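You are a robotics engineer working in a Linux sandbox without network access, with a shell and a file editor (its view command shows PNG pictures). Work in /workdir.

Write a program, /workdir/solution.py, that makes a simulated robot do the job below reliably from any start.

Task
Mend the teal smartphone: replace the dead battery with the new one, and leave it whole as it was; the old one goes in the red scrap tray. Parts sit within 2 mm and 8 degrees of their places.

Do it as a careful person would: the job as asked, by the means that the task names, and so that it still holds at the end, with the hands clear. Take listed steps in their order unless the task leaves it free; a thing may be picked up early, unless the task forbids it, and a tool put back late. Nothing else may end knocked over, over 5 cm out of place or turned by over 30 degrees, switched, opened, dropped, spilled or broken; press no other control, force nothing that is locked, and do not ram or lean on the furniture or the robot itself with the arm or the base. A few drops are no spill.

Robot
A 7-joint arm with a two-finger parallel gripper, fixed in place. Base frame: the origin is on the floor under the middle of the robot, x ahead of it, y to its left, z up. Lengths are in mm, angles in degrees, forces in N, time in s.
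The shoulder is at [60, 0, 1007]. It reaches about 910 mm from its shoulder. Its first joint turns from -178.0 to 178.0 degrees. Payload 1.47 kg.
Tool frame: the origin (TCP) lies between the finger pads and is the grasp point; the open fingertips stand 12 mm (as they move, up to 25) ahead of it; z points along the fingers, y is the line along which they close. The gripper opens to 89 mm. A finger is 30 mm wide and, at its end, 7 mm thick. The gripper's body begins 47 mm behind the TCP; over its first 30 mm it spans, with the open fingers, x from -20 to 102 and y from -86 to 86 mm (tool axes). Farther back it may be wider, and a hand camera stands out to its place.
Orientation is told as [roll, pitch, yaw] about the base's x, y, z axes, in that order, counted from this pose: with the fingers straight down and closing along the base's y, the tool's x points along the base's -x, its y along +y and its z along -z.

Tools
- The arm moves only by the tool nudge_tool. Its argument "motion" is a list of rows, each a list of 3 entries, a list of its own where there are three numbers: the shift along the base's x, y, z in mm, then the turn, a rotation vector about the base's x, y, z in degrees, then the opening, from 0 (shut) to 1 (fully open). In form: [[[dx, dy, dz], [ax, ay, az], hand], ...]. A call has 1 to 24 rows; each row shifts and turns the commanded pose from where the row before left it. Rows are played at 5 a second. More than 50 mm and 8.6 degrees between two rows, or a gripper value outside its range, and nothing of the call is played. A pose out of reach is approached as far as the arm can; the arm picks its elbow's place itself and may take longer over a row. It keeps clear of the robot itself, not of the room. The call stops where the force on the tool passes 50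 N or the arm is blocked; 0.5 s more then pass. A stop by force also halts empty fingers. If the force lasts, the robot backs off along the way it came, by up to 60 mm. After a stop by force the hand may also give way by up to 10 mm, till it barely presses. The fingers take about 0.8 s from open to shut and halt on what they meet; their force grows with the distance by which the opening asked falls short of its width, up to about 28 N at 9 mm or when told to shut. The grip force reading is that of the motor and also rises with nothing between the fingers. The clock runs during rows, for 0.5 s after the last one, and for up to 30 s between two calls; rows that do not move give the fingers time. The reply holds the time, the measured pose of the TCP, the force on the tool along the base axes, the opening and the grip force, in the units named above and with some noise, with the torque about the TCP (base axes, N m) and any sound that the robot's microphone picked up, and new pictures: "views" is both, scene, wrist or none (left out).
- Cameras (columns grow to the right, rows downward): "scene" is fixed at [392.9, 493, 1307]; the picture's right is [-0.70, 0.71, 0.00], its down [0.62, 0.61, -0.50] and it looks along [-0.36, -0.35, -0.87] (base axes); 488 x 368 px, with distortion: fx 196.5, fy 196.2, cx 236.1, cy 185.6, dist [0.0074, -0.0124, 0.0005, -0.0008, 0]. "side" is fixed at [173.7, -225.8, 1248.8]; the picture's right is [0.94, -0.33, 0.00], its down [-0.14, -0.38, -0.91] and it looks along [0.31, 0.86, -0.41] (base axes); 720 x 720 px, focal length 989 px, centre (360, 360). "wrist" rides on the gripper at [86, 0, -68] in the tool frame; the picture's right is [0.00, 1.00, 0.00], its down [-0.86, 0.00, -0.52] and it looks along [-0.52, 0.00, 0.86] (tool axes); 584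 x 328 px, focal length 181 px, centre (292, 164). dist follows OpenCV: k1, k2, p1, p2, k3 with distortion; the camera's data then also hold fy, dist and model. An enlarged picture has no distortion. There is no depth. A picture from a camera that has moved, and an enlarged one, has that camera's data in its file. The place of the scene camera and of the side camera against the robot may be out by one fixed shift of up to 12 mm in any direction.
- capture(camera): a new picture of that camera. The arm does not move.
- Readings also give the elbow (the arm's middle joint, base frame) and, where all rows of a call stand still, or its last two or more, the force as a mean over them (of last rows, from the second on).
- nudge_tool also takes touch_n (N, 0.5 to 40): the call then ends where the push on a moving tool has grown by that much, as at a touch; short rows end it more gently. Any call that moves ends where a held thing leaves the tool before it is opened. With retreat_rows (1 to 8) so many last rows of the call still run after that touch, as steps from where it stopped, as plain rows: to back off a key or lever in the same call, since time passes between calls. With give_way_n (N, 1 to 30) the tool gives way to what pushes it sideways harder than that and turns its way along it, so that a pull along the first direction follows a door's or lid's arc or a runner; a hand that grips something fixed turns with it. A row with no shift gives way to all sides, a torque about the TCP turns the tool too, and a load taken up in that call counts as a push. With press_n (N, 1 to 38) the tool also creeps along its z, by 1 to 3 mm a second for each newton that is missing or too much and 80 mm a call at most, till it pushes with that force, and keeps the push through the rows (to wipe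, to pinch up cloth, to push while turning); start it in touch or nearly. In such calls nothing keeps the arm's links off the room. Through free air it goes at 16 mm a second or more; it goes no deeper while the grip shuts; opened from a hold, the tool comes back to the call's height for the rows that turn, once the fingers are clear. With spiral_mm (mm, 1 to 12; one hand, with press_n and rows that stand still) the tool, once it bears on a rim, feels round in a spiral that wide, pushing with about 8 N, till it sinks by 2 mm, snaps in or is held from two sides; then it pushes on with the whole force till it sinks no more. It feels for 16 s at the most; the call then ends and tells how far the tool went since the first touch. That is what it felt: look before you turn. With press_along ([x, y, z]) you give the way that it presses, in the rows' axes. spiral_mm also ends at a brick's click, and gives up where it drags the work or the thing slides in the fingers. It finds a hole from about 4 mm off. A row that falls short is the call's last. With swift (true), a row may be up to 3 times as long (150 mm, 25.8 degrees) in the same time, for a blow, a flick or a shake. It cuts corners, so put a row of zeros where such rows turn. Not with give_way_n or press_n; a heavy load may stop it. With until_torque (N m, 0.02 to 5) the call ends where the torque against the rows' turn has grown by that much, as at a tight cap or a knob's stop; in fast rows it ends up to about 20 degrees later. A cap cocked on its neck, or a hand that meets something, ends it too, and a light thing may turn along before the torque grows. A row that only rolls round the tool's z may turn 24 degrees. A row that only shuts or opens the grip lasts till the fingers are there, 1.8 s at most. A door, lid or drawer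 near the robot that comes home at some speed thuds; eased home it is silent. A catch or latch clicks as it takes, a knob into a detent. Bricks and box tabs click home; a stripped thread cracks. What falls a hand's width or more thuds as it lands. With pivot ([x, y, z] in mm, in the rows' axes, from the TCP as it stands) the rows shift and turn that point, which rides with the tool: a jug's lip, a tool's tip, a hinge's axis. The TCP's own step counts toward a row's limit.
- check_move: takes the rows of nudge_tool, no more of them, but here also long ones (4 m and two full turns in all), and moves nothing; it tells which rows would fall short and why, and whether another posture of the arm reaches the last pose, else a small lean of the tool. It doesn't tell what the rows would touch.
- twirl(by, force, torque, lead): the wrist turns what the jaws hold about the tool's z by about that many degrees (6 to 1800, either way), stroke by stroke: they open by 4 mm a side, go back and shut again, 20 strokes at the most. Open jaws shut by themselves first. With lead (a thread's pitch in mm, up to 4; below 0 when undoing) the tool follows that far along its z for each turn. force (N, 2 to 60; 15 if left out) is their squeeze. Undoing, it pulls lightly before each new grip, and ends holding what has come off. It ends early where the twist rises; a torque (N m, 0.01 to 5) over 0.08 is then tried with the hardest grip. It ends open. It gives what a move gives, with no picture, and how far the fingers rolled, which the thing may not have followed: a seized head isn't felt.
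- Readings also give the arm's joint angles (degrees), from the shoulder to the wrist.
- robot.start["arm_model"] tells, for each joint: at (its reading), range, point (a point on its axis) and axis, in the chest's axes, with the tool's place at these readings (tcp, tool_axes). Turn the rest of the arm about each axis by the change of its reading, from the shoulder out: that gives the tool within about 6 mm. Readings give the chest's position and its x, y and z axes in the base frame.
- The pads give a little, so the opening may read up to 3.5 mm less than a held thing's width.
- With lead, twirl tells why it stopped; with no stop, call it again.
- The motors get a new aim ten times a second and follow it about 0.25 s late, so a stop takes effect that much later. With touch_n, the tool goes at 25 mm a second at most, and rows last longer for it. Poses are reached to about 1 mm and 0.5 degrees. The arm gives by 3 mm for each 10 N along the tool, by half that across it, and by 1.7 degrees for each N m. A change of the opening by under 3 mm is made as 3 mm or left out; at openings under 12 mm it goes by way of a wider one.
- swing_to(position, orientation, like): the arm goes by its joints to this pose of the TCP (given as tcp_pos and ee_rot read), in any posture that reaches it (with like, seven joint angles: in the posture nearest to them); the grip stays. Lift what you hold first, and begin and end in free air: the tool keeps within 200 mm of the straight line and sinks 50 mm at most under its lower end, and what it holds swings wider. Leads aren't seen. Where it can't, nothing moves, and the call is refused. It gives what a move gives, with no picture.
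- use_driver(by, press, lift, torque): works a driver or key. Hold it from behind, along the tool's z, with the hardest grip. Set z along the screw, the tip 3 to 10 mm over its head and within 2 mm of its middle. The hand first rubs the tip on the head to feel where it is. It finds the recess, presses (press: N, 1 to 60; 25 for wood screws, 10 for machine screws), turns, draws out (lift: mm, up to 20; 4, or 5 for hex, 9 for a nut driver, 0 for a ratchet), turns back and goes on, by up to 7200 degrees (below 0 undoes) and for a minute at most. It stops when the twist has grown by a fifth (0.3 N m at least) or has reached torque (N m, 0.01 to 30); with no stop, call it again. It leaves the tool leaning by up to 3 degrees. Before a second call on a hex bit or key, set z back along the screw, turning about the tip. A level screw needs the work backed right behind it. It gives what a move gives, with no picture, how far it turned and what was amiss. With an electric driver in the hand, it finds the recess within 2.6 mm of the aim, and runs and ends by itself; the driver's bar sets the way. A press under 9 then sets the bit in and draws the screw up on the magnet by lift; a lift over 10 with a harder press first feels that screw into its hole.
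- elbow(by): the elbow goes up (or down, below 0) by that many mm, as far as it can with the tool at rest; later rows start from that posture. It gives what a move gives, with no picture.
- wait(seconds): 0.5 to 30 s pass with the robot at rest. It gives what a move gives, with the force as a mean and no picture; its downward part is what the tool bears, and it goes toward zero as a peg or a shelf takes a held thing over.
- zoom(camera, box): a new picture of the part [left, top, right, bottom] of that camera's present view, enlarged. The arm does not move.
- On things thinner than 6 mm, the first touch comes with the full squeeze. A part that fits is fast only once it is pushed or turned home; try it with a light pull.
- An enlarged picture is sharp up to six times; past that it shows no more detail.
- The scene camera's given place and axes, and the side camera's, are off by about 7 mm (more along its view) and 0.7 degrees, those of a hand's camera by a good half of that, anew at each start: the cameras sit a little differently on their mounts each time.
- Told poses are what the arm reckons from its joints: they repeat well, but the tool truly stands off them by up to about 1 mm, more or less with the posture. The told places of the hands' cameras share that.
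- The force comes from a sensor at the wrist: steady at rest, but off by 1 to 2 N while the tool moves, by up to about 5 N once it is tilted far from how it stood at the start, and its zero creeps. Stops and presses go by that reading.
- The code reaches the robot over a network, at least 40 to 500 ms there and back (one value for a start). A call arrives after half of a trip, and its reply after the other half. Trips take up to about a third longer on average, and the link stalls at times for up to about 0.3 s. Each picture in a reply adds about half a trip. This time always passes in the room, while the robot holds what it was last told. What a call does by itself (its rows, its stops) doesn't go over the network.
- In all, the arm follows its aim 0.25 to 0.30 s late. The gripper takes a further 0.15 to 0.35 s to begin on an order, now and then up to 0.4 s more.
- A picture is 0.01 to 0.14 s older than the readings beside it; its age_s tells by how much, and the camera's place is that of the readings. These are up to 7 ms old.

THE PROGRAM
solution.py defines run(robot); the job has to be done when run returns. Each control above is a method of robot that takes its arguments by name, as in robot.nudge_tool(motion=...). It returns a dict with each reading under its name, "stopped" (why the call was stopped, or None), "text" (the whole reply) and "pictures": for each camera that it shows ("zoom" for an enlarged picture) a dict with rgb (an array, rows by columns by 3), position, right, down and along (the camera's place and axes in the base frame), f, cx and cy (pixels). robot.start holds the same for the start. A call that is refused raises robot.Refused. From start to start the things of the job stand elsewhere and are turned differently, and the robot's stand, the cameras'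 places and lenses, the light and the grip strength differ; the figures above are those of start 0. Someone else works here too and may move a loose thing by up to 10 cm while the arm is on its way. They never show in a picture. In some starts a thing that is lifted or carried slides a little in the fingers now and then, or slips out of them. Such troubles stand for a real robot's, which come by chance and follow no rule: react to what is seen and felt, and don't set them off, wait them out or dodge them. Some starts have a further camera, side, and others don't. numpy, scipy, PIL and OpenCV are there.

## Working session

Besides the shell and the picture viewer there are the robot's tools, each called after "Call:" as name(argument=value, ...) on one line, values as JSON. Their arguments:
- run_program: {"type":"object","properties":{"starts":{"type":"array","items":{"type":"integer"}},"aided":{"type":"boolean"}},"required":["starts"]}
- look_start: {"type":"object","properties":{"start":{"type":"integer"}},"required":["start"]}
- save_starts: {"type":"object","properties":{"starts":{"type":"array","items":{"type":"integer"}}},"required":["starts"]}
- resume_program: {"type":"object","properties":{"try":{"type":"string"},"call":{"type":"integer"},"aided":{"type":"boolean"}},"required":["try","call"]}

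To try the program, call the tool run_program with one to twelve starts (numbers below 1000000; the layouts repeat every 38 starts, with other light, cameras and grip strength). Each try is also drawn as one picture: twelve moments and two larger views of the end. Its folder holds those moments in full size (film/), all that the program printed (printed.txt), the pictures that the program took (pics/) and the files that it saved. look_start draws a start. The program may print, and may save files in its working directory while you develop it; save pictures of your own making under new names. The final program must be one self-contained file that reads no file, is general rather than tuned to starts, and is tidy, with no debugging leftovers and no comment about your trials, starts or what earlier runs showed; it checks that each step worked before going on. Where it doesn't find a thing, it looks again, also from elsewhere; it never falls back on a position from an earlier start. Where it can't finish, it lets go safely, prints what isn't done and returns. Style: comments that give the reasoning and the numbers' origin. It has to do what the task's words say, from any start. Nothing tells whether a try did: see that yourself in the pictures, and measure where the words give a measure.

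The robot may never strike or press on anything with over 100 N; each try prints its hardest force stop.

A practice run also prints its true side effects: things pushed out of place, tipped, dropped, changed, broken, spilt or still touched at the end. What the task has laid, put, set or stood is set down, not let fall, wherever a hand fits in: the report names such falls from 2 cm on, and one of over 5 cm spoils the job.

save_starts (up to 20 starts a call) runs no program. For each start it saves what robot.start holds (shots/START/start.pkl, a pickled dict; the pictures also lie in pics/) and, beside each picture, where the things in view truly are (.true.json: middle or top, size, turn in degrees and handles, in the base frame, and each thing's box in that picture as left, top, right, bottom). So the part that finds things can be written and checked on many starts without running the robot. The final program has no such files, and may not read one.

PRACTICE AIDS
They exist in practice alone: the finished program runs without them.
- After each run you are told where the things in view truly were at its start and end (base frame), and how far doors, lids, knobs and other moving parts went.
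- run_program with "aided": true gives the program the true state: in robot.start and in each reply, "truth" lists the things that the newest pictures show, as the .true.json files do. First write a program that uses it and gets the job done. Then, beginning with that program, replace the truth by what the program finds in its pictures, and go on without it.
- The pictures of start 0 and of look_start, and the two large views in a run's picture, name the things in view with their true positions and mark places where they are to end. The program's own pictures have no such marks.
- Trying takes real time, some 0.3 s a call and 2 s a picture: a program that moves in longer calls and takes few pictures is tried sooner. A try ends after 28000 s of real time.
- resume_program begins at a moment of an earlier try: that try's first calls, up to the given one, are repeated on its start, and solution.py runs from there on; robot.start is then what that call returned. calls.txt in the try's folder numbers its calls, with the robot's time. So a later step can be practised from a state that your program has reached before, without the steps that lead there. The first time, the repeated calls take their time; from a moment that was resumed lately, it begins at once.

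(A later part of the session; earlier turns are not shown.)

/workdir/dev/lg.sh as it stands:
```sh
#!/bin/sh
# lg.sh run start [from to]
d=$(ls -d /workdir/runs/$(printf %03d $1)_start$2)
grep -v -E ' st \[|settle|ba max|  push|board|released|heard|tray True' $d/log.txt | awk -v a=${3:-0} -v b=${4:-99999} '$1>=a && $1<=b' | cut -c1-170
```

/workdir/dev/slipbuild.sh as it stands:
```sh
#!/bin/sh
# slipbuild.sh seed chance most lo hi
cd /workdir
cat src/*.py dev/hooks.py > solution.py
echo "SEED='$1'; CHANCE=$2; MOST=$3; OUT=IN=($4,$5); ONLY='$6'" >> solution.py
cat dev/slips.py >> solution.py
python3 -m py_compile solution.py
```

Call:
resume_program(try="052_start13", call=115, aided=true)

```text
start 13: the program crashed; ended at 1907 s after 548 calls; force stops 0; side effects: none; picture: runs/071_start13/film.png
truly, at the start (base frame, mm): new battery middle [319.0, 409.0, 754.0], turned 18.0 degrees; smartphone cover middle [353.0, 580.0, 775.0], turned 45.0 degrees; red scrap tray top [229.0, 506.0, 744.0], turned 122.0 degrees; scrap tray middle [229.0, 506.0, 752.0], turned 122.0 degrees; battery rest middle [321.0, 402.0, 746.0], turned 18.0 degrees; door lever middle [-271.0, 538.0, 1021.0], turned to -0.0 degrees (shut 0.0, open 40.0)
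truly, at the end (base frame, mm): new battery middle [319.0, 409.0, 754.0], turned 18.0 degrees; coil plate middle [401.0, 454.0, 743.0], turned 45.0 degrees; connector bracket middle [281.0, 563.0, 746.0], turned -90.0 degrees; smartphone cover middle [492.0, 538.0, 744.0], turned -30.0 degrees; dead battery middle [357.0, 576.0, 773.0], turned 45.0 degrees; red scrap tray top [229.0, 506.0, 744.0], turned 122.0 degrees; scrap tray middle [229.0, 506.0, 752.0], turned 122.0 degrees; battery rest middle [321.0, 402.0, 746.0], turned 18.0 degrees; smartphone leaflet middle [157.0, 757.0, 873.0], turned 46.0 degrees; door lever middle [-271.0, 538.0, 1021.0], turned to -0.0 degrees (shut 0.0, open 40.0)
truly, parts that move: door lever turns from 0 (shut) to 40 (open) degrees: -0 at the start, -0 to -0 on the way, -0 at the end
it may be standing on its edge | something is in the fingers' way | it is not to be seen | the fingers do not get down beside it cpu 674
Traceback (most recent call last):
  File "solution.py", line 1800, in run
    _run0(R())
    ~~~~~^^^^^
  File "solution.py", line 1750, in run
    try: _run(_Proxy(robot))
         ~~~~^^^^^^^^^^^^^^^
  File "solution.py", line 1660, in run
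    if not job.persist(*step):
           ~~~~~~~~~~~^^^^^^^
  File "solution.py", line 1798, in p
    return _p0(j,what,*a) if 4<=c[0]<5 or what=='stand clear' else True
           ~~~^^^^^^^^^^^
  File "solution.py", line 1624, in persist
    step(*parts)
    ~~~~^^^^^^^^
  File "solution.py", line 1524, in park
    if not self.on_mat(part, self.locate(part)) or self.choose_hold(part).cost:
                             ~~~~~~~~~~~^^^^^^
  File "solution.py", line 1153, in locate
    T, _, look, *_ = self.hunt(part)
                     ~~~~~~~~~^^^^^^
  File "solution.py", line 1131, in hunt
    if seen := self.sight(part, guess):
               ~~~~~~~~~~^^^^^^^^^^^^^
  File "solution.py", line 1772, in _s
    if getattr(self.arm,'t',0)>_J.setdefault('t0',getattr(self.arm,'t',0))+1700: raise RuntimeError('practice time cut')
                                                                                 ^^^^^^^^^^^^^^^^^^^^^^^^^^^^^^^^^^^^^^^
RuntimeError: practice time cut
```

```bash
cd /workdir; sh dev/lg.sh 71 13 | grep -v "none at" | grep -v "q0.[1-4]" | cut -c1-150 | head -50; sh dev/lg.sh 70 6 | grep -v "none at" | grep -v "q0.[1-4]" | cut -c1-150 | head -40
```

```text
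   254 #27  sight connector bracket [-114.9  -80.4  -26.1    5.    26.5  -26.1] q0.52 m0.45  n 217 T[-65, 16, -33] y-120 t90
   278 #33  sight connector bracket [-3.7 50.7  3.7 -0.  -4.5  2.6] q0.67 m0.53  n 262 T[-65, 16, -33] y-120 t90
   616 #120   brush to [-51.   18.   -5.4   0.    0.    0. ] at [-50.9  18.6  -3.1] touch True F [-0.3 -0.2  0.5]
   621 #123   brush to [-63.   18.   -3.1   0.    0.    0. ] at [-62.6  18.5  -2.8] touch True F [-0.5 -0.2  0.9]
   635 #131   brush to [-66.  -12.   -5.4   0.    0.  -90. ] at [-65.7 -11.8  -5.8] touch False F [ 0.  -0.2  0.3]
   643 #134   brush to [-66.   18.   -5.8   0.    0.  -90. ] at [-66.3  18.7  -5.9] touch False F [-0.2 -0.1  0. ]
   643 #134 BRUSHED [-66.  18. -35.]
   656 #142   brush to [-24.   24.   27.6   0.    0.    0. ] at [-24.1  24.   28. ] touch False F [ 0.1 -0.4 -0.2]
   660 #143   brush to [36. 24. 28.  0.  0.  0.] at [36.5 23.7 28.5] touch False F [-0.5 -0.2 -0.5]
   673 #151   brush to [  6.   -6.   27.6   0.    0.  -90. ] at [ 5.4 -6.2 27.1] touch False F [-0.2 -0.3  0. ]
   676 #152   brush to [  6.   54.   27.1   0.    0.  -90. ] at [ 6.4 53.5 26.9] touch False F [ 0.1 -0.5  0.4]
   676 #152 BRUSHED [  6.  24. -11.]
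   689 #160   brush to [18.  26.  27.6  0.   0.   0. ] at [18.1 25.7 27.3] touch False F [-0.6 -0.7  0.1]
   693 #161   brush to [-42.   26.   27.3   0.    0.    0. ] at [-42.8  25.7  27.8] touch False F [-0.2 -0.4  0.1]
   706 #169   brush to [-12.   -4.   27.6   0.    0.  -90. ] at [-12.3  -4.1  28.2] touch False F [-0.2 -0.3  0. ]
   709 #170   brush to [-12.   56.   28.2   0.    0.  -90. ] at [-12.6  56.1  28.2] touch False F [ 0.  -0.3 -0.1]
   709 #170 BRUSHED [-12.  26.  -3.]
   709 #170 >> Setback (take out the connector bracket): it may be standing on its edge
   774 #192 sight connector bracket [ -7.3 -22.6  -1.6  -0.2   4.1  -0.4] q0.66 m0.61 DOWN n 237 T[-63, 38, -33] y-138 t90
   929 #230 sight connector bracket [21.  52.4  7.7  0.  -0.   0.3] q0.53 m0.51  n 186 T[-63, 38, -33] y-138 t90
  1096 #274   brush to [-50.   16.   -5.4   0.    0.    0. ] at [-50.   16.6  -5. ] touch False F [ 0.7 -0.2  0.7]
  1097 #275   brush to [-62.  16.  -5.   0.   0.   0.] at [-61.8  16.   -4.9] touch False F [0.6 0.5 1.1]
  1110 #282   brush to [-68.   10.   -5.4   0.    0.  -90. ] at [-67.3   9.1  -5.3] touch False F [0.3 0.  0.5]
  1112 #283   brush to [-68.  -14.   -5.3   0.    0.  -90. ] at [-68.1 -14.1  -5.4] touch False F [ 0.  -0.3  0.4]
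  1112 #283 BRUSHED [-68.  16. -35.]
  1128 #292   brush to [-51.   34.   -5.4   0.    0.    0. ] at [-51.   33.5  -2.9] touch True F [ 0.3 -0.4  0.9]
  1130 #293   brush to [-60.   34.   -2.9   0.    0.    0. ] at [-60.2  34.5  -2.4] touch False F [ 0.9 -0.4  1.1]
  1144 #301   brush to [-66.    4.   -5.4   0.    0.  -90. ] at [-65.4   3.8  -5. ] touch False F [ 0.8 -0.5  0.5]
  1146 #302   brush to [-66.  19.  -5.   0.   0. -90.] at [-66.1  19.5  -4.4] touch False F [ 0.4 -0.3  0.5]
  1146 #302 BRUSHED [-66.  34. -27.]
  1162 #311   brush to [-51.   48.   -5.4   0.    0.    0. ] at [-51.   48.6  -3. ] touch True F [ 0.1 -0.2  1.1]
  1163 #312   brush to [-54.  48.  -3.   0.   0.   0.] at [-54.8  47.7  -2.5] touch False F [ 0.8 -0.2  0.8]
  1178 #320   brush to [-54.   18.   -5.4   0.    0.  -90. ] at [-54.8  18.3  -5.6] touch False F [ 0.4 -0.4  0.5]
  1181 #322   brush to [-54.   78.   -5.6   0.    0.  -90. ] at [-54.   28.2  -3.7] touch True F [ 1.1 -0.4  3.1]
  1181 #322 BRUSHED [-54.  48. -35.]
  1181 #322 >> Setback (take out the connector bracket): it may be standing on its edge
  1235 #342 sight connector bracket [-64.2  39.8 -31.6 -48.2 -20.2  41.5] q0.75 m0.68 DOWN n 128 T[-63, 38, -33] y-135 t126
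  1243 #344 measure connector bracket [-64.4  39.8 -31.7 -48.3 -20.1  41.8] q0.79 n 2 T[-63, 38, -33] y-135 t126
  1243 #345 HOLD connector bracket turn 0 [-18.  60.] cost 5.5 slope 9
  1258 #353 >> Setback (take out the connector bracket): something is in the fingers' way
  1544 #431 >> Setback (take out the connector bracket): it is not to be seen
  1569 #441 sight connector bracket [-62.5  38.1 -25.7  41.9  20.2  41.7] q0.55 m0.47  n 108 T[-63, 38, -33] y-135 t126
  1707 #480 sight connector bracket [ 13.1  66.9 -11.7  -0.2   0.6  -0.3] q0.55 m0.46  n 301 T[-63, 38, -33] y-135 t126
  1813 #509 HOLD connector bracket turn 0 [ 1. 30.] cost 4.0 slope 30
  1833 #520 >> Setback (take out the connector bracket): the fingers do not get down beside it
  1867 #537 sight connector bracket [ 12.6  66.1 -16.5  -4.3  31.6  -4.5] q0.52 m0.46  n 365 T[-63, 38, -33] y-135 t126
   188 #18  sight connector bracket [ 30.9 -80.7 -36.1   0.   -0.    0.1] q0.50 m0.50  n 367 T[57, -13, -34] y-95 t90
   222 #27  sight connector bracket [  8.4 -24.4   6.7 -12.6  10.5   5.8] q0.50 m0.45  n 143 T[57, -13, -34] y-95 t90
   380 #69  sight connector bracket [-3.3 50.3  4.2  2.7 -1.7  1.6] q0.67 m0.54  n 309 T[57, -13, -34] y-95 t90
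   430 #85  sight connector bracket [-191.3    2.6   -7.6  -50.5   -4.6   -2.6] q0.50 m0.45  n 146 T[57, -13, -34] y-95 t90
   539 #117   brush to [52.  -4.  -5.4  0.   0.  -0. ] at [52.  -3.6 -5.1] touch False F [-0.3  0.3  0.7]
   541 #118   brush to [82.  -4.  -5.1  0.   0.  -0. ] at [81.9 -4.7 -5.7] touch False F [-0.3  0.3  0.5]
   554 #126   brush to [ 52.   26.   -5.4   0.    0.  -90. ] at [52.2 26.  -6.3] touch False F [-0.5 -0.1  0.7]
   560 #128   brush to [ 52.  -34.   -6.3   0.    0.  -90. ] at [ 53.3 -34.2  -5.6] touch False F [-0.4  0.3  0.1]
   560 #128 BRUSHED [ 52.  -4. -27.]
   572 #136   brush to [-22.   24.   27.6   0.    0.   -0. ] at [-21.9  24.2  27. ] touch False F [-0.3  0.3  0.5]
   575 #137   brush to [38. 24. 27.  0.  0. -0.] at [38.1 24.  27.6] touch False F [-0.1  0.1  0.5]
   587 #145   brush to [  8.   -6.   27.6   0.    0.  -90. ] at [ 7.6 -6.3 27.6] touch False F [-0.1  0.1  0.5]
   590 #146   brush to [  8.   54.   27.6   0.    0.  -90. ] at [ 8.  54.7 28.2] touch False F [-0.2  0.3  0.7]
   590 #146 BRUSHED [  8.  24. -19.]
   604 #154   brush to [ 52.  -22.   -5.4   0.    0.   -0. ] at [ 51.8 -21.5  -5.3] touch False F [-0.3  0.3  0.5]
   606 #155   brush to [ 82.  -22.   -5.3   0.    0.   -0. ] at [ 81.8 -22.8  -5. ] touch False F [-0.1  0.5  0.8]
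   619 #163   brush to [ 52.    8.   -5.4   0.    0.  -90. ] at [52.2  8.3 -4.7] touch False F [-0.1  0.5  0.8]
   622 #164   brush to [ 52.  -52.   -4.7   0.    0.  -90. ] at [ 51.7 -53.   -4.7] touch False F [-0.2  0.4  0.2]
   622 #164 BRUSHED [ 52. -22. -27.]
   622 #164 >> Setback (take out the connector bracket): it may be standing on its edge
   657 #179 sight connector bracket [ 64.3 -12.4 -36.2  -0.    0.   84.9] q0.99 m0.72  n 333 T[64, -13, -38] y-95 t0
   670 #182 measure connector bracket [ 64.4 -12.7 -34.5  -0.    0.   84.9] q1.00 n 2 T[64, -13, -38] y-95 t0
   670 #183 HOLD connector bracket turn 180 [6. 0.] cost 4.2 slope 0
   670 #184 HOLD connector bracket turn 180 [6. 0.] cost 4.2 slope 0
   688 #194 >> Setback (take out the connector bracket): the fingers do not get down beside it
   701 #205 measure connector bracket [ 64.2 -12.4 -34.5  -0.    0.   84.8] q1.00 n 2 T[64, -13, -38] y-95 t0
   701 #206 HOLD connector bracket turn 180 [-7. 45.] cost 4.8 slope 45
   701 #207 HOLD connector bracket turn 180 [-7. 45.] cost 4.8 slope 45
   721 #217 straddle [ 0.06 -0.77 -1.1  -0.2   0.33  0.38] F [-0.5  0.3  0.3]
   723 #218   shut 37 37.2 [-0.47  0.31  0.39]
   724 #219   shut 0 36.0 [-0.53  0.28  0.52]
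   725 #220 picked connector bracket [-0.06  0.25  1.24 -0.1  -0.03 -0.5 ] 36.0
   725 #220 spot for connector bracket [  36.  -136.   -34.5    0.     0.    45. ]
   761 #236 sight connector bracket [  36.3 -135.8  -35.1    0.     0.    45.2] q1.00 m0.75  n 231 T[36, -136, -38] y-135 t0
   770 #238 measure connector bracket [  35.9 -135.7  -34.5    0.     0.    45.1] q1.00 n 2 T[36, -136, -38] y-135 t0
   770 #238 >> Done: take out the connector bracket
   776 #242 >> Done: stand clear
```

```bash
cd /workdir && cp -r src src_v7b && cat dev/slips.py
```

```text
# ===== practice only: let go of parts on the way, to exercise the recovery =====
import random
_S={'left':None,'n':0,'hit':set()}
_take=Job.take
def _t(self,part):
    _S['left']=None; _take(self,part)
    rng=_S.setdefault('rng',random.Random(str(self.robot.start['joint angles'])+SEED))
    seated=np.linalg.norm((self.places[part]-self.seat(part))[:3,3])<5
    key=(part.name,_J['step'])
    if key not in _S['hit'] and _S['n']<MOST and any(w in part.name for w in ONLY.split(',')):
        _S['hit'].add(key)
        if rng.random()<CHANCE: _S['left']=rng.uniform(*(OUT if seated else IN))*(1.9 if part is COVER else 1); _S['way']='out' if seated else 'in'
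Job.take=_t
_persist=Job.persist
def _ps(self,what,*a): _J['step']=what; return _persist(self,what,*a)
Job.persist=_ps
_play2=Arm.play
def _p2(self,steps,**o):
    if not(self.held and _S['left'] is not None and not o): return _play2(self,steps,**o) if sys._getframe(1).f_code.co_name!='push' else _pushlog(self,steps,**o)
    j=_J['job']; at=(self.hand@j.grip)[:3,3].copy(); seat=j.seat(self.held)[:2,3]
    for k,(d,w) in enumerate(steps):
        for f in np.linspace(.1,1,10):
            r=np.linalg.norm((at+f*np.array(d))[:2]-seat)
            if (r>_S['left'] if _S['way']=='out' else r<_S['left']):
                _S['left']=None; _S['n']+=1; part=self.held
                _play2(self,list(steps[:k])+[(f*np.array(d),f*np.array(w))])
                _log('DROP',part.name,_S['way'],_rel(self.hand@j.grip).round()); _BRIEF.append(f'[drop {part.name[:7]} {_S["way"]} {r:.0f}]')
                j.robot.nudge_tool(motion=[[[0,0,0],[0,0,0],min(1,(self.width+8)/FULL_GAP)]]*3)
                return _play2(self,[STILL]*3)
        at+=d
    return _play2(self,steps,**o)
def _pushlog(self,steps,**o):
    r=_play2(self,steps,**o); j=_J['job']; _log('    push',_rel(self.hand@j.grip if self.held else self.hand)[[0,1,2,5]],'F',(self.force-self.tare)@j.phone[:3,:3]); return r
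Arm.play=_p2
```

```bash
cd /workdir && sh dev/slipbuild.sh q 0.35 2 10 110 ""
```

```text
(no output)
```

Call:
run_program(starts=[720,721,722,723,724,725,726,727,728,729,730,731], aided=true)

```text
start 720: the program ran to its end; ended at 694 s after 508 calls; force stops 0; side effects: none; picture: runs/072_start720/film.png
truly, at the start (base frame, mm): new battery middle [293.0, 425.0, 754.0], turned 50.0 degrees; smartphone cover middle [353.0, 580.0, 775.0], turned 45.0 degrees; red scrap tray top [201.0, 513.0, 744.0], turned 45.0 degrees; battery rest middle [298.0, 421.0, 746.0], turned 50.0 degrees; scrap tray middle [201.0, 513.0, 752.0], turned 45.0 degrees
truly, at the end (base frame, mm): new battery middle [358.0, 576.0, 773.0], turned 45.0 degrees; smartphone cover middle [353.0, 580.0, 775.0], turned 45.0 degrees; dead battery middle [203.0, 514.0, 746.0], turned -45.0 degrees; red scrap tray top [201.0, 513.0, 744.0], turned 45.0 degrees; scrap tray middle [201.0, 513.0, 752.0], turned 45.0 degrees; battery rest middle [298.0, 421.0, 746.0], turned 50.0 degrees; smartphone leaflet middle [205.0, 804.0, 873.0], turned 47.0 degrees; polishing cloth middle [582.0, 831.0, 758.0], its own corners [[637.0, 819.0, 741.0], [625.0, 898.0, 751.0], [454.0, 826.0, 741.0], [596.0, 770.0, 741.0]], 24% lying open
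[drop connect in 23] | [drop coil pl in 30] cpu 77

start 721: the program ran to its end; ended at 1110 s after 585 calls; force stops 0; side effects: none; picture: runs/072_start721/film.png
truly, at the start (base frame, mm): new battery middle [308.0, 424.0, 754.0], turned 68.0 degrees; smartphone cover middle [353.0, 580.0, 775.0], turned 45.0 degrees; red scrap tray top [201.0, 513.0, 744.0], turned 45.0 degrees; battery rest middle [314.0, 422.0, 746.0], turned 68.0 degrees; scrap tray middle [201.0, 513.0, 752.0], turned 45.0 degrees
truly, at the end (base frame, mm): new battery middle [357.0, 576.0, 773.0], turned 45.0 degrees; smartphone cover middle [353.0, 580.0, 775.0], turned 45.0 degrees; dead battery middle [207.0, 518.0, 746.0], turned -45.0 degrees; red scrap tray top [201.0, 513.0, 744.0], turned 45.0 degrees; scrap tray middle [201.0, 513.0, 752.0], turned 45.0 degrees; battery rest middle [314.0, 422.0, 746.0], turned 68.0 degrees; smartphone leaflet middle [149.0, 745.0, 873.0], turned 45.0 degrees; polishing cloth middle [582.0, 831.0, 758.0], its own corners [[637.0, 819.0, 741.0], [625.0, 898.0, 751.0], [454.0, 826.0, 741.0], [596.0, 770.0, 741.0]], 24% lying open
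[drop coil pl out 74] | [drop connect out 16] | it slipped out of the fingers cpu 114

start 722: the program ran to its end; ended at 628 s after 390 calls; force stops 0; side effects: none; picture: runs/072_start722/film.png
truly, at the start (base frame, mm): new battery middle [343.0, 417.0, 754.0], turned 56.0 degrees; smartphone cover middle [424.0, 580.0, 775.0], turned 45.0 degrees; red scrap tray top [272.0, 513.0, 744.0], turned 45.0 degrees; scrap tray middle [272.0, 513.0, 752.0], turned 45.0 degrees; battery rest middle [348.0, 414.0, 746.0], turned 56.0 degrees; door lever middle [-200.0, 538.0, 1021.0], turned to -0.0 degrees (shut 0.0, open 40.0)
truly, at the end (base frame, mm): new battery middle [343.0, 417.0, 754.0], turned 56.0 degrees; coil plate middle [432.0, 573.0, 774.0], turned 46.0 degrees; connector bracket middle [405.0, 599.0, 775.0], turned 45.0 degrees; smartphone cover middle [435.0, 507.0, 761.0], turned 86.0 degrees; dead battery middle [428.0, 576.0, 773.0], turned 45.0 degrees; red scrap tray top [272.0, 513.0, 744.0], turned 45.0 degrees; scrap tray middle [272.0, 513.0, 752.0], turned 45.0 degrees; battery rest middle [348.0, 414.0, 746.0], turned 56.0 degrees; smartphone leaflet middle [247.0, 794.0, 873.0], turned 46.0 degrees; polishing cloth middle [652.0, 831.0, 758.0], its own corners [[708.0, 819.0, 741.0], [695.0, 898.0, 751.0], [525.0, 826.0, 741.0], [667.0, 770.0, 741.0]], 24% lying open
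truly, parts that move: door lever turns from 0 (shut) to 40 (open) degrees: -0 at the start, -0 to -0 on the way, -0 at the end
[drop cover out 77] | the fingers do not get down beside it | it is hemmed in | the fingers do not close on it | it is hemmed in | the fingers do not close on it | it is hemmed in | the fingers do not close on it | Not done: take off the cover; take out the coil plate; take out the connector bracket; put the dead battery in the scrap tray; fit the new battery; refit the connector bracket; refit the coil plate; refit the cover; see that the dead battery is still in the tray cpu 118

start 723: the program ran to its end; ended at 922 s after 567 calls; force stops 0; side effects: none; picture: runs/072_start723/film.png
truly, at the start (base frame, mm): new battery middle [348.0, 428.0, 754.0], turned 60.0 degrees; smartphone cover middle [353.0, 580.0, 775.0], turned 45.0 degrees; red scrap tray top [228.0, 550.0, 744.0], turned -42.0 degrees; battery rest middle [354.0, 425.0, 746.0], turned 60.0 degrees; scrap tray middle [228.0, 550.0, 752.0], turned -42.0 degrees
truly, at the end (base frame, mm): new battery middle [358.0, 576.0, 773.0], turned 45.0 degrees; smartphone cover middle [353.0, 580.0, 775.0], turned 45.0 degrees; dead battery middle [232.0, 552.0, 746.0], turned -34.0 degrees; red scrap tray top [228.0, 550.0, 744.0], turned -42.0 degrees; scrap tray middle [228.0, 550.0, 752.0], turned -42.0 degrees; battery rest middle [354.0, 425.0, 746.0], turned 60.0 degrees; smartphone leaflet middle [228.0, 833.0, 873.0], turned 49.0 degrees; polishing cloth middle [582.0, 831.0, 758.0], its own corners [[637.0, 819.0, 741.0], [625.0, 898.0, 751.0], [454.0, 826.0, 741.0], [596.0, 770.0, 741.0]], 24% lying open
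it slipped out of the fingers | [drop coil pl in 58] | [drop cover in 125] | the fingers do not close on it cpu 129

start 724: the program ran to its end; ended at 742 s after 527 calls; force stops 0; side effects: none; picture: runs/072_start724/film.png
truly, at the start (base frame, mm): new battery middle [277.0, 384.0, 754.0], turned 78.0 degrees; smartphone cover middle [318.0, 545.0, 775.0], turned 45.0 degrees; red scrap tray top [166.0, 477.0, 744.0], turned 45.0 degrees; battery rest middle [284.0, 383.0, 746.0], turned 78.0 degrees; scrap tray middle [166.0, 477.0, 752.0], turned 45.0 degrees; smartphone leaflet middle [175.0, 771.0, 873.0], turned 41.0 degrees
truly, at the end (base frame, mm): new battery middle [322.0, 541.0, 773.0], turned 45.0 degrees; smartphone cover middle [318.0, 545.0, 775.0], turned 45.0 degrees; dead battery middle [172.0, 484.0, 746.0], turned -45.0 degrees; red scrap tray top [166.0, 477.0, 744.0], turned 45.0 degrees; scrap tray middle [166.0, 477.0, 752.0], turned 45.0 degrees; battery rest middle [284.0, 383.0, 746.0], turned 78.0 degrees; smartphone leaflet middle [175.0, 771.0, 873.0], turned 41.0 degrees; polishing cloth middle [546.0, 795.0, 758.0], its own corners [[602.0, 783.0, 741.0], [589.0, 862.0, 751.0], [419.0, 791.0, 741.0], [561.0, 734.0, 741.0]], 24% lying open
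[drop cover out 96] | [drop coil pl out 90] | it sits askew in the fingers cpu 79

start 725: the program ran to its end; ended at 733 s after 542 calls; force stops 0; side effects: none; picture: runs/072_start725/film.png
truly, at the start (base frame, mm): new battery middle [334.0, 414.0, 754.0], turned 34.0 degrees; smartphone cover middle [424.0, 580.0, 775.0], turned 45.0 degrees; red scrap tray top [272.0, 513.0, 744.0], turned 45.0 degrees; battery rest middle [337.0, 408.0, 746.0], turned 34.0 degrees
truly, at the end (base frame, mm): new battery middle [428.0, 576.0, 773.0], turned 45.0 degrees; smartphone cover middle [424.0, 580.0, 775.0], turned 45.0 degrees; dead battery middle [274.0, 513.0, 746.0], turned -44.0 degrees; red scrap tray top [272.0, 513.0, 744.0], turned 45.0 degrees; scrap tray middle [272.0, 513.0, 752.0], turned 45.0 degrees; battery rest middle [337.0, 408.0, 746.0], turned 34.0 degrees; smartphone leaflet middle [286.0, 830.0, 873.0], turned 43.0 degrees; polishing cloth middle [652.0, 831.0, 758.0], its own corners [[708.0, 819.0, 741.0], [695.0, 898.0, 751.0], [525.0, 826.0, 741.0], [667.0, 770.0, 741.0]], 24% lying open
[drop connect out 38] | [drop coil pl in 50] cpu 86

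start 726: the program ran to its end; ended at 648 s after 361 calls; force stops 0; side effects: none; picture: runs/072_start726/film.png
truly, at the start (base frame, mm): new battery middle [370.0, 330.0, 754.0], turned 76.0 degrees; smartphone cover middle [424.0, 509.0, 775.0], turned 45.0 degrees; red scrap tray top [272.0, 442.0, 744.0], turned 45.0 degrees; door lever middle [-200.0, 467.0, 1021.0], turned to -0.0 degrees (shut 0.0, open 40.0); smartphone leaflet middle [239.0, 681.0, 873.0], turned 40.0 degrees; scrap tray middle [272.0, 442.0, 752.0], turned 45.0 degrees; door middle [-404.0, 263.0, 999.0], turned to 0.0 degrees (shut 0.0, open 100.0)
truly, at the end (base frame, mm): new battery middle [370.0, 330.0, 754.0], turned 76.0 degrees; coil plate middle [426.0, 563.0, 759.0], turned 43.0 degrees; connector bracket middle [405.0, 528.0, 775.0], turned 45.0 degrees; smartphone cover middle [483.0, 511.0, 762.0], turned 26.0 degrees; dead battery middle [428.0, 505.0, 773.0], turned 45.0 degrees; red scrap tray top [272.0, 442.0, 744.0], turned 45.0 degrees; scrap tray middle [272.0, 442.0, 752.0], turned 45.0 degrees; smartphone leaflet middle [239.0, 681.0, 873.0], turned 40.0 degrees; battery rest middle [376.0, 328.0, 746.0], turned 76.0 degrees; polishing cloth middle [652.0, 760.0, 758.0], its own corners [[708.0, 748.0, 741.0], [695.0, 827.0, 751.0], [525.0, 755.0, 741.0], [667.0, 699.0, 741.0]], 24% lying open
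truly, parts that move: door lever turns from 0 (shut) to 40 (open) degrees: -0 at the start, -0 to -0 on the way, -0 at the end; door turns from 0 (shut) to 100 (open) degrees: 0 at the start, 0 to 0 on the way, 0 at the end
[drop cover out 49] | the fingers do not get down beside it | it is hemmed in | the fingers do not close on it | it is hemmed in | it is out of reach | Not done: take off the cover; take out the coil plate; take out the connector bracket; put the dead battery in the scrap tray; fit the new battery; refit the connector bracket; refit the coil plate; refit the cover; see that the dead battery is still in the tray cpu 119

start 727: the program ran to its end; ended at 2863 s after 1644 calls; force stops 1, the hardest at 50 N; side effects: none; picture: runs/072_start727/film.png
truly, at the start (base frame, mm): new battery middle [317.0, 319.0, 754.0], turned 59.0 degrees; smartphone cover middle [353.0, 509.0, 775.0], turned 45.0 degrees; red scrap tray top [201.0, 442.0, 744.0], turned 45.0 degrees; door lever middle [-271.0, 467.0, 1021.0], turned to -0.0 degrees (shut 0.0, open 40.0); scrap tray middle [201.0, 442.0, 752.0], turned 45.0 degrees; door middle [-475.0, 263.0, 999.0], turned to 0.0 degrees (shut 0.0, open 100.0)
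truly, at the end (base frame, mm): new battery middle [357.0, 505.0, 773.0], turned 45.0 degrees; coil plate middle [390.0, 523.0, 761.0], turned 45.0 degrees; smartphone cover middle [353.0, 509.0, 777.0], turned 45.0 degrees; dead battery middle [205.0, 440.0, 746.0], turned -44.0 degrees; red scrap tray top [201.0, 442.0, 744.0], turned 45.0 degrees; scrap tray middle [201.0, 442.0, 752.0], turned 45.0 degrees; smartphone leaflet middle [198.0, 722.0, 873.0], turned 49.0 degrees; battery rest middle [323.0, 316.0, 746.0], turned 59.0 degrees; polishing cloth middle [582.0, 760.0, 758.0], its own corners [[637.0, 748.0, 741.0], [625.0, 827.0, 751.0], [454.0, 755.0, 741.0], [596.0, 699.0, 741.0]], 24% lying open
truly, parts that move: door lever turns from 0 (shut) to 40 (open) degrees: -0 at the start, -0 to -0 on the way, -0 at the end; door turns from 0 (shut) to 100 (open) degrees: 0 at the start, 0 to 0 on the way, 0 at the end
it slipped out of the fingers | [drop coil pl in 69] | [drop cover in 54] | it does not go down into its seat | it stands proud of its seat | it sits askew in the fingers | it stands proud of its seat | Not done: refit the cover; see that the dead battery is still in the tray cpu 115

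start 728: the program ran to its end; ended at 681 s after 428 calls; force stops 0; side effects: none; picture: runs/072_start728/film.png
truly, at the start (base frame, mm): new battery middle [277.0, 387.0, 754.0], turned 62.0 degrees; smartphone cover middle [283.0, 580.0, 775.0], turned 45.0 degrees; red scrap tray top [131.0, 513.0, 744.0], turned 45.0 degrees; battery rest middle [283.0, 384.0, 746.0], turned 62.0 degrees; scrap tray middle [131.0, 513.0, 752.0], turned 45.0 degrees
truly, at the end (base frame, mm): new battery middle [286.0, 576.0, 773.0], turned 45.0 degrees; smartphone cover middle [283.0, 580.0, 775.0], turned 45.0 degrees; dead battery middle [137.0, 518.0, 746.0], turned -45.0 degrees; red scrap tray top [131.0, 513.0, 744.0], turned 45.0 degrees; scrap tray middle [131.0, 513.0, 752.0], turned 45.0 degrees; smartphone leaflet middle [81.0, 741.0, 873.0], turned 44.0 degrees; battery rest middle [283.0, 384.0, 746.0], turned 62.0 degrees; polishing cloth middle [511.0, 831.0, 758.0], its own corners [[567.0, 819.0, 741.0], [554.0, 898.0, 751.0], [384.0, 826.0, 741.0], [526.0, 770.0, 741.0]], 24% lying open
 cpu 35

start 729: the program ran to its end; ended at 688 s after 520 calls; force stops 0; side effects: none; picture: runs/072_start729/film.png
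truly, at the start (base frame, mm): new battery middle [382.0, 293.0, 754.0], turned 46.0 degrees; smartphone cover middle [460.0, 474.0, 775.0], turned 45.0 degrees; red scrap tray top [308.0, 407.0, 744.0], turned 45.0 degrees; battery rest middle [387.0, 289.0, 746.0], turned 46.0 degrees; scrap tray middle [308.0, 407.0, 752.0], turned 45.0 degrees; smartphone leaflet middle [242.0, 629.0, 873.0], turned 49.0 degrees
truly, at the end (base frame, mm): new battery middle [463.0, 470.0, 773.0], turned 45.0 degrees; smartphone cover middle [460.0, 474.0, 775.0], turned 45.0 degrees; dead battery middle [306.0, 404.0, 746.0], turned -45.0 degrees; red scrap tray top [308.0, 407.0, 744.0], turned 45.0 degrees; scrap tray middle [308.0, 407.0, 752.0], turned 45.0 degrees; smartphone leaflet middle [242.0, 629.0, 873.0], turned 49.0 degrees; battery rest middle [387.0, 289.0, 746.0], turned 46.0 degrees; polishing cloth middle [688.0, 725.0, 758.0], its own corners [[743.0, 713.0, 741.0], [731.0, 792.0, 751.0], [561.0, 720.0, 741.0], [702.0, 664.0, 741.0]], 24% lying open
[drop connect in 21] | the fingers do not close on it cpu 67

start 730: the program ran to its end; ended at 849 s after 562 calls; force stops 0; side effects: none; picture: runs/072_start730/film.png
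truly, at the start (base frame, mm): new battery middle [233.0, 279.0, 754.0], turned 26.0 degrees; smartphone cover middle [318.0, 474.0, 775.0], turned 45.0 degrees; red scrap tray top [166.0, 407.0, 744.0], turned 45.0 degrees; battery rest middle [236.0, 274.0, 746.0], turned 26.0 degrees; scrap tray middle [166.0, 407.0, 752.0], turned 45.0 degrees; smartphone leaflet middle [160.0, 653.0, 873.0], turned 44.0 degrees
truly, at the end (base frame, mm): new battery middle [322.0, 470.0, 773.0], turned 45.0 degrees; smartphone cover middle [318.0, 474.0, 775.0], turned 45.0 degrees; dead battery middle [167.0, 407.0, 746.0], turned -45.0 degrees; red scrap tray top [166.0, 407.0, 744.0], turned 45.0 degrees; scrap tray middle [166.0, 407.0, 752.0], turned 45.0 degrees; smartphone leaflet middle [160.0, 653.0, 873.0], turned 44.0 degrees; battery rest middle [236.0, 274.0, 746.0], turned 26.0 degrees; polishing cloth middle [546.0, 725.0, 758.0], its own corners [[602.0, 713.0, 741.0], [589.0, 792.0, 751.0], [419.0, 720.0, 741.0], [561.0, 664.0, 741.0]], 24% lying open
[drop connect out 63] | [drop coil pl in 11] cpu 93

start 731: the program ran to its end; ended at 1213 s after 727 calls; force stops 0; side effects: none; picture: runs/072_start731/film.png
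truly, at the start (base frame, mm): new battery middle [288.0, 306.0, 754.0], turned 47.0 degrees; smartphone cover middle [353.0, 509.0, 775.0], turned 45.0 degrees; red scrap tray top [201.0, 442.0, 744.0], turned 45.0 degrees; scrap tray middle [201.0, 442.0, 752.0], turned 45.0 degrees; battery rest middle [293.0, 301.0, 746.0], turned 47.0 degrees; smartphone leaflet middle [177.0, 683.0, 873.0], turned 46.0 degrees; door lever middle [-271.0, 467.0, 1021.0], turned to -0.0 degrees (shut 0.0, open 40.0)
truly, at the end (base frame, mm): new battery middle [357.0, 506.0, 773.0], turned 45.0 degrees; smartphone cover middle [353.0, 509.0, 775.0], turned 45.0 degrees; dead battery middle [201.0, 443.0, 746.0], turned -45.0 degrees; red scrap tray top [201.0, 442.0, 744.0], turned 45.0 degrees; scrap tray middle [201.0, 442.0, 752.0], turned 45.0 degrees; smartphone leaflet middle [177.0, 683.0, 873.0], turned 46.0 degrees; battery rest middle [293.0, 301.0, 746.0], turned 47.0 degrees; polishing cloth middle [582.0, 760.0, 758.0], its own corners [[637.0, 748.0, 741.0], [625.0, 827.0, 751.0], [454.0, 755.0, 741.0], [596.0, 699.0, 741.0]], 24% lying open
truly, parts that move: door lever turns from 0 (shut) to 40 (open) degrees: -0 at the start, -0 to -0 on the way, -0 at the end
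[drop cover out 119] | it slipped out of the fingers | [drop dead ba out 21] | the fingers do not close on it | it slipped out of the fingers cpu 203
```

```bash
cd /workdir && for s in 722 726; do echo == $s; sh dev/lg.sh 72 $s | sed -n '/DROP/,$p' | grep -v "none at" | cut -c1-150| head -64; done
```

```text
== 722
    63 #52  DROP cover out [  0. -78.  14.  -0.  -0.  -0.]
    69 #55  >> Setback (take off the cover): it slipped out of the fingers
   101 #70  sight cover [-40.2 -76.1 -15.1   6.8 -37.7  18.3] q0.93 m0.88  n 421 T[-39, -75, -19] y19 t38
   110 #72  measure cover [-40.6 -75.1 -15.    6.6 -37.8  18.2] q0.96 n 2 T[-39, -75, -19] y19 t38
   110 #73  HOLD cover turn 0 [ -2. -30.] cost 4.5 slope 47
   128 #86  >> Setback (take off the cover): the fingers do not get down beside it
   148 #100 sight cover [-40.3 -75.8 -15.1   6.4 -37.7  18.5] q0.93 m0.88  n 286 T[-39, -75, -19] y19 t38
   157 #102 measure cover [-40.4 -74.9 -14.9   6.4 -37.7  18.5] q0.99 n 2 T[-39, -75, -19] y19 t38
   157 #103 HOLD cover turn 0 [26. 30.] cost 4.8 slope 47
   174 #115 >> Setback (take off the cover): the fingers do not get down beside it
   196 #129 sight cover [-40.2 -75.8 -15.    6.7 -37.7  18.3] q0.94 m0.89  n 289 T[-39, -75, -19] y19 t38
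   204 #131 measure cover [-40.4 -75.2 -15.    6.5 -37.8  18.3] q0.97 n 2 T[-39, -75, -19] y19 t38
   204 #132 HOLD cover turn 0 [-44.  30.] cost 5.0 slope 47
   220 #141 DRAG from [-51.9 -75.2  13.5   0.1  -0.1 -89.9] to [-52.  -50.2  13.5] F [-0.2 -0.6  1. ]
   223 #142 DRAG end [-53.2 -55.1  15.1  -0.4  -0.4 -90.4] F [ 1.8 -8.5  5.5] True
   223 #142 >> Setback (take off the cover): it is hemmed in
   242 #155 sight cover [-38.7 -71.5 -14.5   7.8 -37.5  21.5] q0.94 m0.89  n 282 T[-37, -70, -19] y22 t38
   249 #157 measure cover [-39.4 -70.7 -14.7   7.6 -37.6  21.7] q0.98 n 2 T[-37, -70, -19] y22 t38
   249 #158 HOLD cover turn 0 [ 44. -30.] cost 5.0 slope 47
   267 #171 straddle [-0.42 -3.76  6.29  0.12  0.11  0.01] F [ 0.5  0.4 -0.1]
   269 #172   shut 60 59.9 [ 0.39  0.39 -0.04]
   271 #173   shut 0 0.0 [-0.12 -0.44  0.85]
   273 #174   shut 68.0 68.3 [0.17 0.13 0.46]
   273 #174 >> Setback (take off the cover): the fingers do not close on it
   294 #188 sight cover [-43.9 -74.  -15.    4.  -38.   11.4] q0.93 m0.88  n 296 T[-42, -73, -19] y12 t38
   302 #190 measure cover [-43.7 -73.6 -14.8   3.8 -38.1  11.5] q0.97 n 2 T[-42, -73, -19] y12 t38
   302 #191 HOLD cover turn 0 [-49. -30.] cost 5.0 slope 47
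   321 #205 straddle [ 0.23 -3.55  6.13  0.03 -0.01  0.06] F [0.4 0.2 0. ]
   323 #206   shut 60 59.9 [ 0.47  0.18 -0.07]
   324 #207   shut 0 0.0 [0.3  0.09 0.06]
   326 #208   shut 68.0 68.0 [0.41 0.06 0.05]
   326 #208 >> Setback (take off the cover): the fingers do not close on it
   346 #221 sight cover [-41.5 -73.8 -14.9   5.8 -38.   14.7] q0.94 m0.89  n 276 T[-40, -73, -19] y16 t38
   355 #223 measure cover [-41.8 -73.  -14.9   5.6 -38.   15. ] q0.96 n 2 T[-40, -73, -19] y16 t38
   355 #224 HOLD cover turn 0 [55. 15.] cost 4.8 slope 41
   371 #233 DRAG from [-53.4 -72.9  13.3  -0.1   0.2 -89.8] to [-46.9 -48.8  13.3] F [-0.2 -0.8  1. ]
   373 #234 DRAG end [-49.1 -57.5  17.2  -0.9  -0.4 -90.6] F [  1.2 -11.9   6.5] True
   373 #234 >> Setback (take off the cover): it is hemmed in
   394 #247 sight cover [-39.  -69.9 -14.9   7.9 -37.6  22.2] q0.93 m0.88  n 275 T[-37, -69, -19] y23 t38
   402 #249 measure cover [-39.3 -69.4 -14.9   7.8 -37.6  22.1] q1.00 n 2 T[-37, -69, -19] y23 t38
   402 #250 HOLD cover turn 0 [-21.  30.] cost 4.8 slope 47
   418 #261 straddle [-0.03  4.11  6.74  0.16 -0.07  0.1 ] F [ 0.3 -0.4 -0.2]
   420 #262   shut 60 60.5 [ 0.39 -0.23 -0.14]
   422 #263   shut 0 0.0 [ 0.16 -0.85  0.05]
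   424 #264   shut 68.0 68.3 [ 0.24 -0.13 -0.3 ]
   424 #264 >> Setback (take off the cover): the fingers do not close on it
   444 #277 sight cover [-38.3 -68.1 -14.9  10.  -37.1  28.7] q0.95 m0.90  n 287 T[-37, -67, -19] y30 t38
   452 #279 measure cover [-38.7 -67.5 -14.9   9.9 -37.1  28.7] q0.97 n 2 T[-37, -67, -19] y30 t38
   452 #280 HOLD cover turn 0 [-55. -15.] cost 4.8 slope 40
   472 #295 straddle [ 0.14 -1.94  6.75 -0.02  0.01 -0.08] F [ 0.5 -0.2 -0.3]
   473 #296   shut 60 60.5 [ 0.52 -0.12 -0.22]
   474 #297 STOP stopped in row 1: the held thing left the tool; the commanded pose is now the measured one
   474 #297   shut 0 17.3 [ 0.2  -0.33  0.26]
   476 #298   shut 68.0 68.0 [ 0.06  0.06 -0.31]
   476 #298 >> Setback (take off the cover): the fingers do not close on it
   496 #312 sight cover [-52.6 -64.9 -14.7  19.5 -34.8  56.5] q0.94 m0.88  n 271 T[-52, -63, -19] y59 t38
   504 #314 measure cover [-53.2 -64.8 -14.8  19.4 -34.9  56.3] q0.94 n 2 T[-52, -63, -19] y59 t38
   504 #315 HOLD cover turn 0 [32. 15.] cost 4.5 slope 41
   517 #322 >> Setback (take off the cover): it is hemmed in
   535 #334 sight cover [-51.9 -64.7 -14.9  19.2 -34.8  56. ] q0.95 m0.90  n 284 T[-52, -63, -19] y58 t38
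   544 #336 measure cover [-52.4 -64.4 -14.9  19.2 -34.9  55.9] q0.95 n 2 T[-52, -63, -19] y58 t38
   544 #337 HOLD cover turn 0 [ 2. 30.] cost 4.5 slope 47
   561 #348 straddle [ 0.59  2.91  6.12 -0.01 -0.01  0.1 ] F [ 0.  -0.1  0.1]
   562 #349   shut 60 59.9 [-0.03 -0.08  0.11]
== 726
    65 #46  DROP cover out [ -0. -49.  13.  -0.  -0.  -0.]
    71 #49  >> Setback (take off the cover): it slipped out of the fingers
    91 #61  sight cover [ 31.4 -84.3 -14.2   8.9  36.9 -27.9] q0.83 m0.62 DOWN n 267 T[30, -83, -18] y-29 t38
   104 #65  measure cover [ 32.2 -83.2 -14.4   9.1  36.9 -27.6] q0.94 n 2 T[30, -83, -18] y-29 t38
   104 #66  HOLD cover turn 0 [-4. 45.] cost 4.8 slope 56
   129 #83  >> Setback (take off the cover): the fingers do not get down beside it
   152 #97  sight cover [ 32.4 -83.5 -14.6   9.2  37.7 -27.4] q0.95 m0.90  n 305 T[30, -83, -18] y-29 t38
   161 #99  measure cover [ 32.5 -83.7 -14.8   9.3  37.6 -27.4] q0.89 n 2 T[30, -83, -18] y-29 t38
   161 #100 HOLD cover turn 0 [-28.  45.] cost 5.0 slope 56
   178 #109 >> Setback (take off the cover): the fingers do not get down beside it
   199 #122 sight cover [ 32.2 -83.6 -14.9   9.1  37.6 -27.4] q0.95 m0.90  n 303 T[30, -83, -18] y-29 t38
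   207 #124 measure cover [ 32.5 -84.1 -15.3   9.2  37.5 -27.4] q0.84 n 2 T[30, -83, -18] y-29 t38
   207 #125 HOLD cover turn 0 [42. 45.] cost 5.2 slope 56
   222 #133 DRAG from [ 44.7 -84.2  13.   -0.    0.2 -89.9] to [ 51. -60.  13.] F [ 0.  -0.2  0.5]
   225 #134 DRAG end [ 52.8 -64.4  12.2  -0.1  -0.5 -90. ] F [ 5.1 -2.8  4.6] True
   225 #134 >> Setback (take off the cover): it is hemmed in
   246 #147 sight cover [ 32.2 -80.8 -14.8   9.   37.7 -26.8] q0.93 m0.88  n 310 T[30, -80, -18] y-28 t38
   255 #149 measure cover [ 32.6 -80.8 -15.    9.1  37.6 -26.7] q0.87 n 2 T[30, -80, -18] y-28 t38
   255 #150 HOLD cover turn 0 [-51.  45.] cost 5.2 slope 56
   277 #165 straddle [ 0.67  5.39  5.8  -0.07  0.26 -0.12] F [-0.6  3.4 -1.3]
   279 #166   shut 60 59.5 [-0.65  3.26 -1.19]
   281 #167   shut 0 0.0 [-0.61  3.25 -1.16]
   283 #168   shut 68.0 67.7 [-0.62  3.24 -1.08]
   283 #168 >> Setback (take off the cover): the fingers do not close on it
   305 #181 sight cover [ 31.9 -80.3 -14.5   9.6  37.6 -28.8] q0.95 m0.90  n 303 T[30, -80, -18] y-30 t38
   315 #183 measure cover [ 32.1 -80.  -14.6   9.9  37.5 -28.8] q0.90 n 2 T[30, -80, -18] y-30 t38
   315 #184 HOLD cover turn 0 [19. 45.] cost 5.0 slope 56
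   336 #199 straddle [-0.53  5.34  5.35 -0.14  0.22  0.17] F [-0.7  3.4 -1.1]
   338 #200   shut 60 59.5 [-0.74  3.43 -1.15]
   340 #201   shut 0 0.0 [-0.35  3.58 -0.57]
   342 #202   shut 68.0 68.0 [-0.49  3.53 -0.76]
   342 #202 >> Setback (take off the cover): the fingers do not close on it
   363 #215 sight cover [ 32.1 -80.6 -15.2   8.7  37.7 -26.1] q0.93 m0.88  n 314 T[30, -80, -18] y-27 t38
   372 #217 measure cover [ 32.5 -80.9 -15.5   8.8  37.7 -26. ] q0.82 n 2 T[30, -80, -18] y-27 t38
   372 #218 HOLD cover turn 0 [-4. 45.] cost 4.8 slope 56
   387 #226 DRAG from [ 52.4 -74.8   6.3   0.2   0.3   0. ] to [ 52.2 -49.8   6.3] F [0.9 0.1 0.6]
   389 #227 DRAG end [ 53.1 -51.3   7.2   0.    0.    0. ] F [ 2.5 -1.2  4.6] True
   389 #227 >> Setback (take off the cover): it is hemmed in
   408 #239 sight cover [ 39.  -69.4 -15.2   6.4  38.7 -19.1] q0.93 m0.88  n 314 T[36, -69, -17] y-20 t39
   419 #241 measure cover [ 39.4 -69.7 -15.5   6.3  38.7 -19. ] q0.81 n 2 T[36, -69, -17] y-20 t39
   419 #242 HOLD cover turn 0 [  4. -45.] cost inf slope 57
   436 #251 DRAG from [ 52.  -69.3  11.5   0.2   0.  -89.9] to [ 51.8 -44.3  11.5] F [0.4 0.  0.9]
   439 #252 DRAG end [ 54.  -47.9  12.3   0.2  -0.6 -90.1] F [ 5.  -1.5  4.9] True
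   439 #252 >> Setback (take off the cover): it is out of reach
   461 #265 sight cover [ 40.3 -61.5 -14.4   5.7  38.8 -17.2] q0.93 m0.88  n 300 T[37, -62, -17] y-18 t39
   469 #267 measure cover [ 40.3 -61.2 -14.4   5.9  38.7 -17.1] q0.94 n 2 T[37, -62, -17] y-18 t39
   469 #268 HOLD cover turn 0 [  4. -45.] cost inf slope 57
   486 #277 DRAG from [ 53.4 -61.1  11.7  -0.2   0.  -90.1] to [ 53.2 -36.1  11.7] F [0.5 0.3 1. ]
   489 #278 DRAG end [ 54.7 -40.1  13.2   0.5  -0.6 -89.7] F [ 6.  -0.9  4.2] True
   489 #278 >> Setback (take off the cover): it is out of reach
   511 #291 sight cover [ 41.4 -53.8 -14.4   5.3  38.9 -15.9] q0.94 m0.89  n 304 T[39, -54, -17] y-17 t39
   520 #293 measure cover [ 41.1 -53.  -14.2   5.5  38.9 -16. ] q0.93 n 2 T[39, -54, -17] y-17 t39
   520 #294 HOLD cover turn 0 [  4. -45.] cost inf slope 57
   537 #303 DRAG from [ 53.7 -53.1  12.7  -0.3   0.5 -90. ] to [ 53.5 -28.1  12.7] F [1.  0.4 0.9]
   540 #304 DRAG end [ 55.6 -30.4  13.7  -0.2  -0.1 -90.1] F [ 4.4 -0.8  4.3] True
   540 #304 >> Setback (take off the cover): it is out of reach
   562 #317 sight cover [ 44.2 -43.4 -14.2   4.7  38.7 -15.3] q0.99 m0.94  n 317 T[42, -44, -17] y-16 t39
   571 #319 measure cover [ 44.1 -43.  -14.2   5.   38.7 -15.3] q0.91 n 2 T[42, -44, -17] y-16 t39
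   571 #320 HOLD cover turn 0 [  4. -45.] cost inf slope 57
   588 #329 DRAG from [ 56.9 -43.   12.2   0.1   0.1 -90. ] to [ 50.2 -19.   12.2] F [0.9 0.5 1. ]
   591 #330 DRAG end [ 53.9 -24.5  15.3   0.2  -1.2 -90.3] F [8.8 0.7 4.2] True
   591 #330 >> Setback (take off the cover): it is out of reach
   613 #343 sight cover [ 44.8 -32.4 -14.6   3.6  39.1 -11.6] q0.95 m0.90  n 310 T[42, -33, -17] y-12 t39
   621 #345 measure cover [ 44.8 -32.3 -14.6   3.8  39.1 -11.5] q0.90 n 2 T[42, -33, -17] y-12 t39
```

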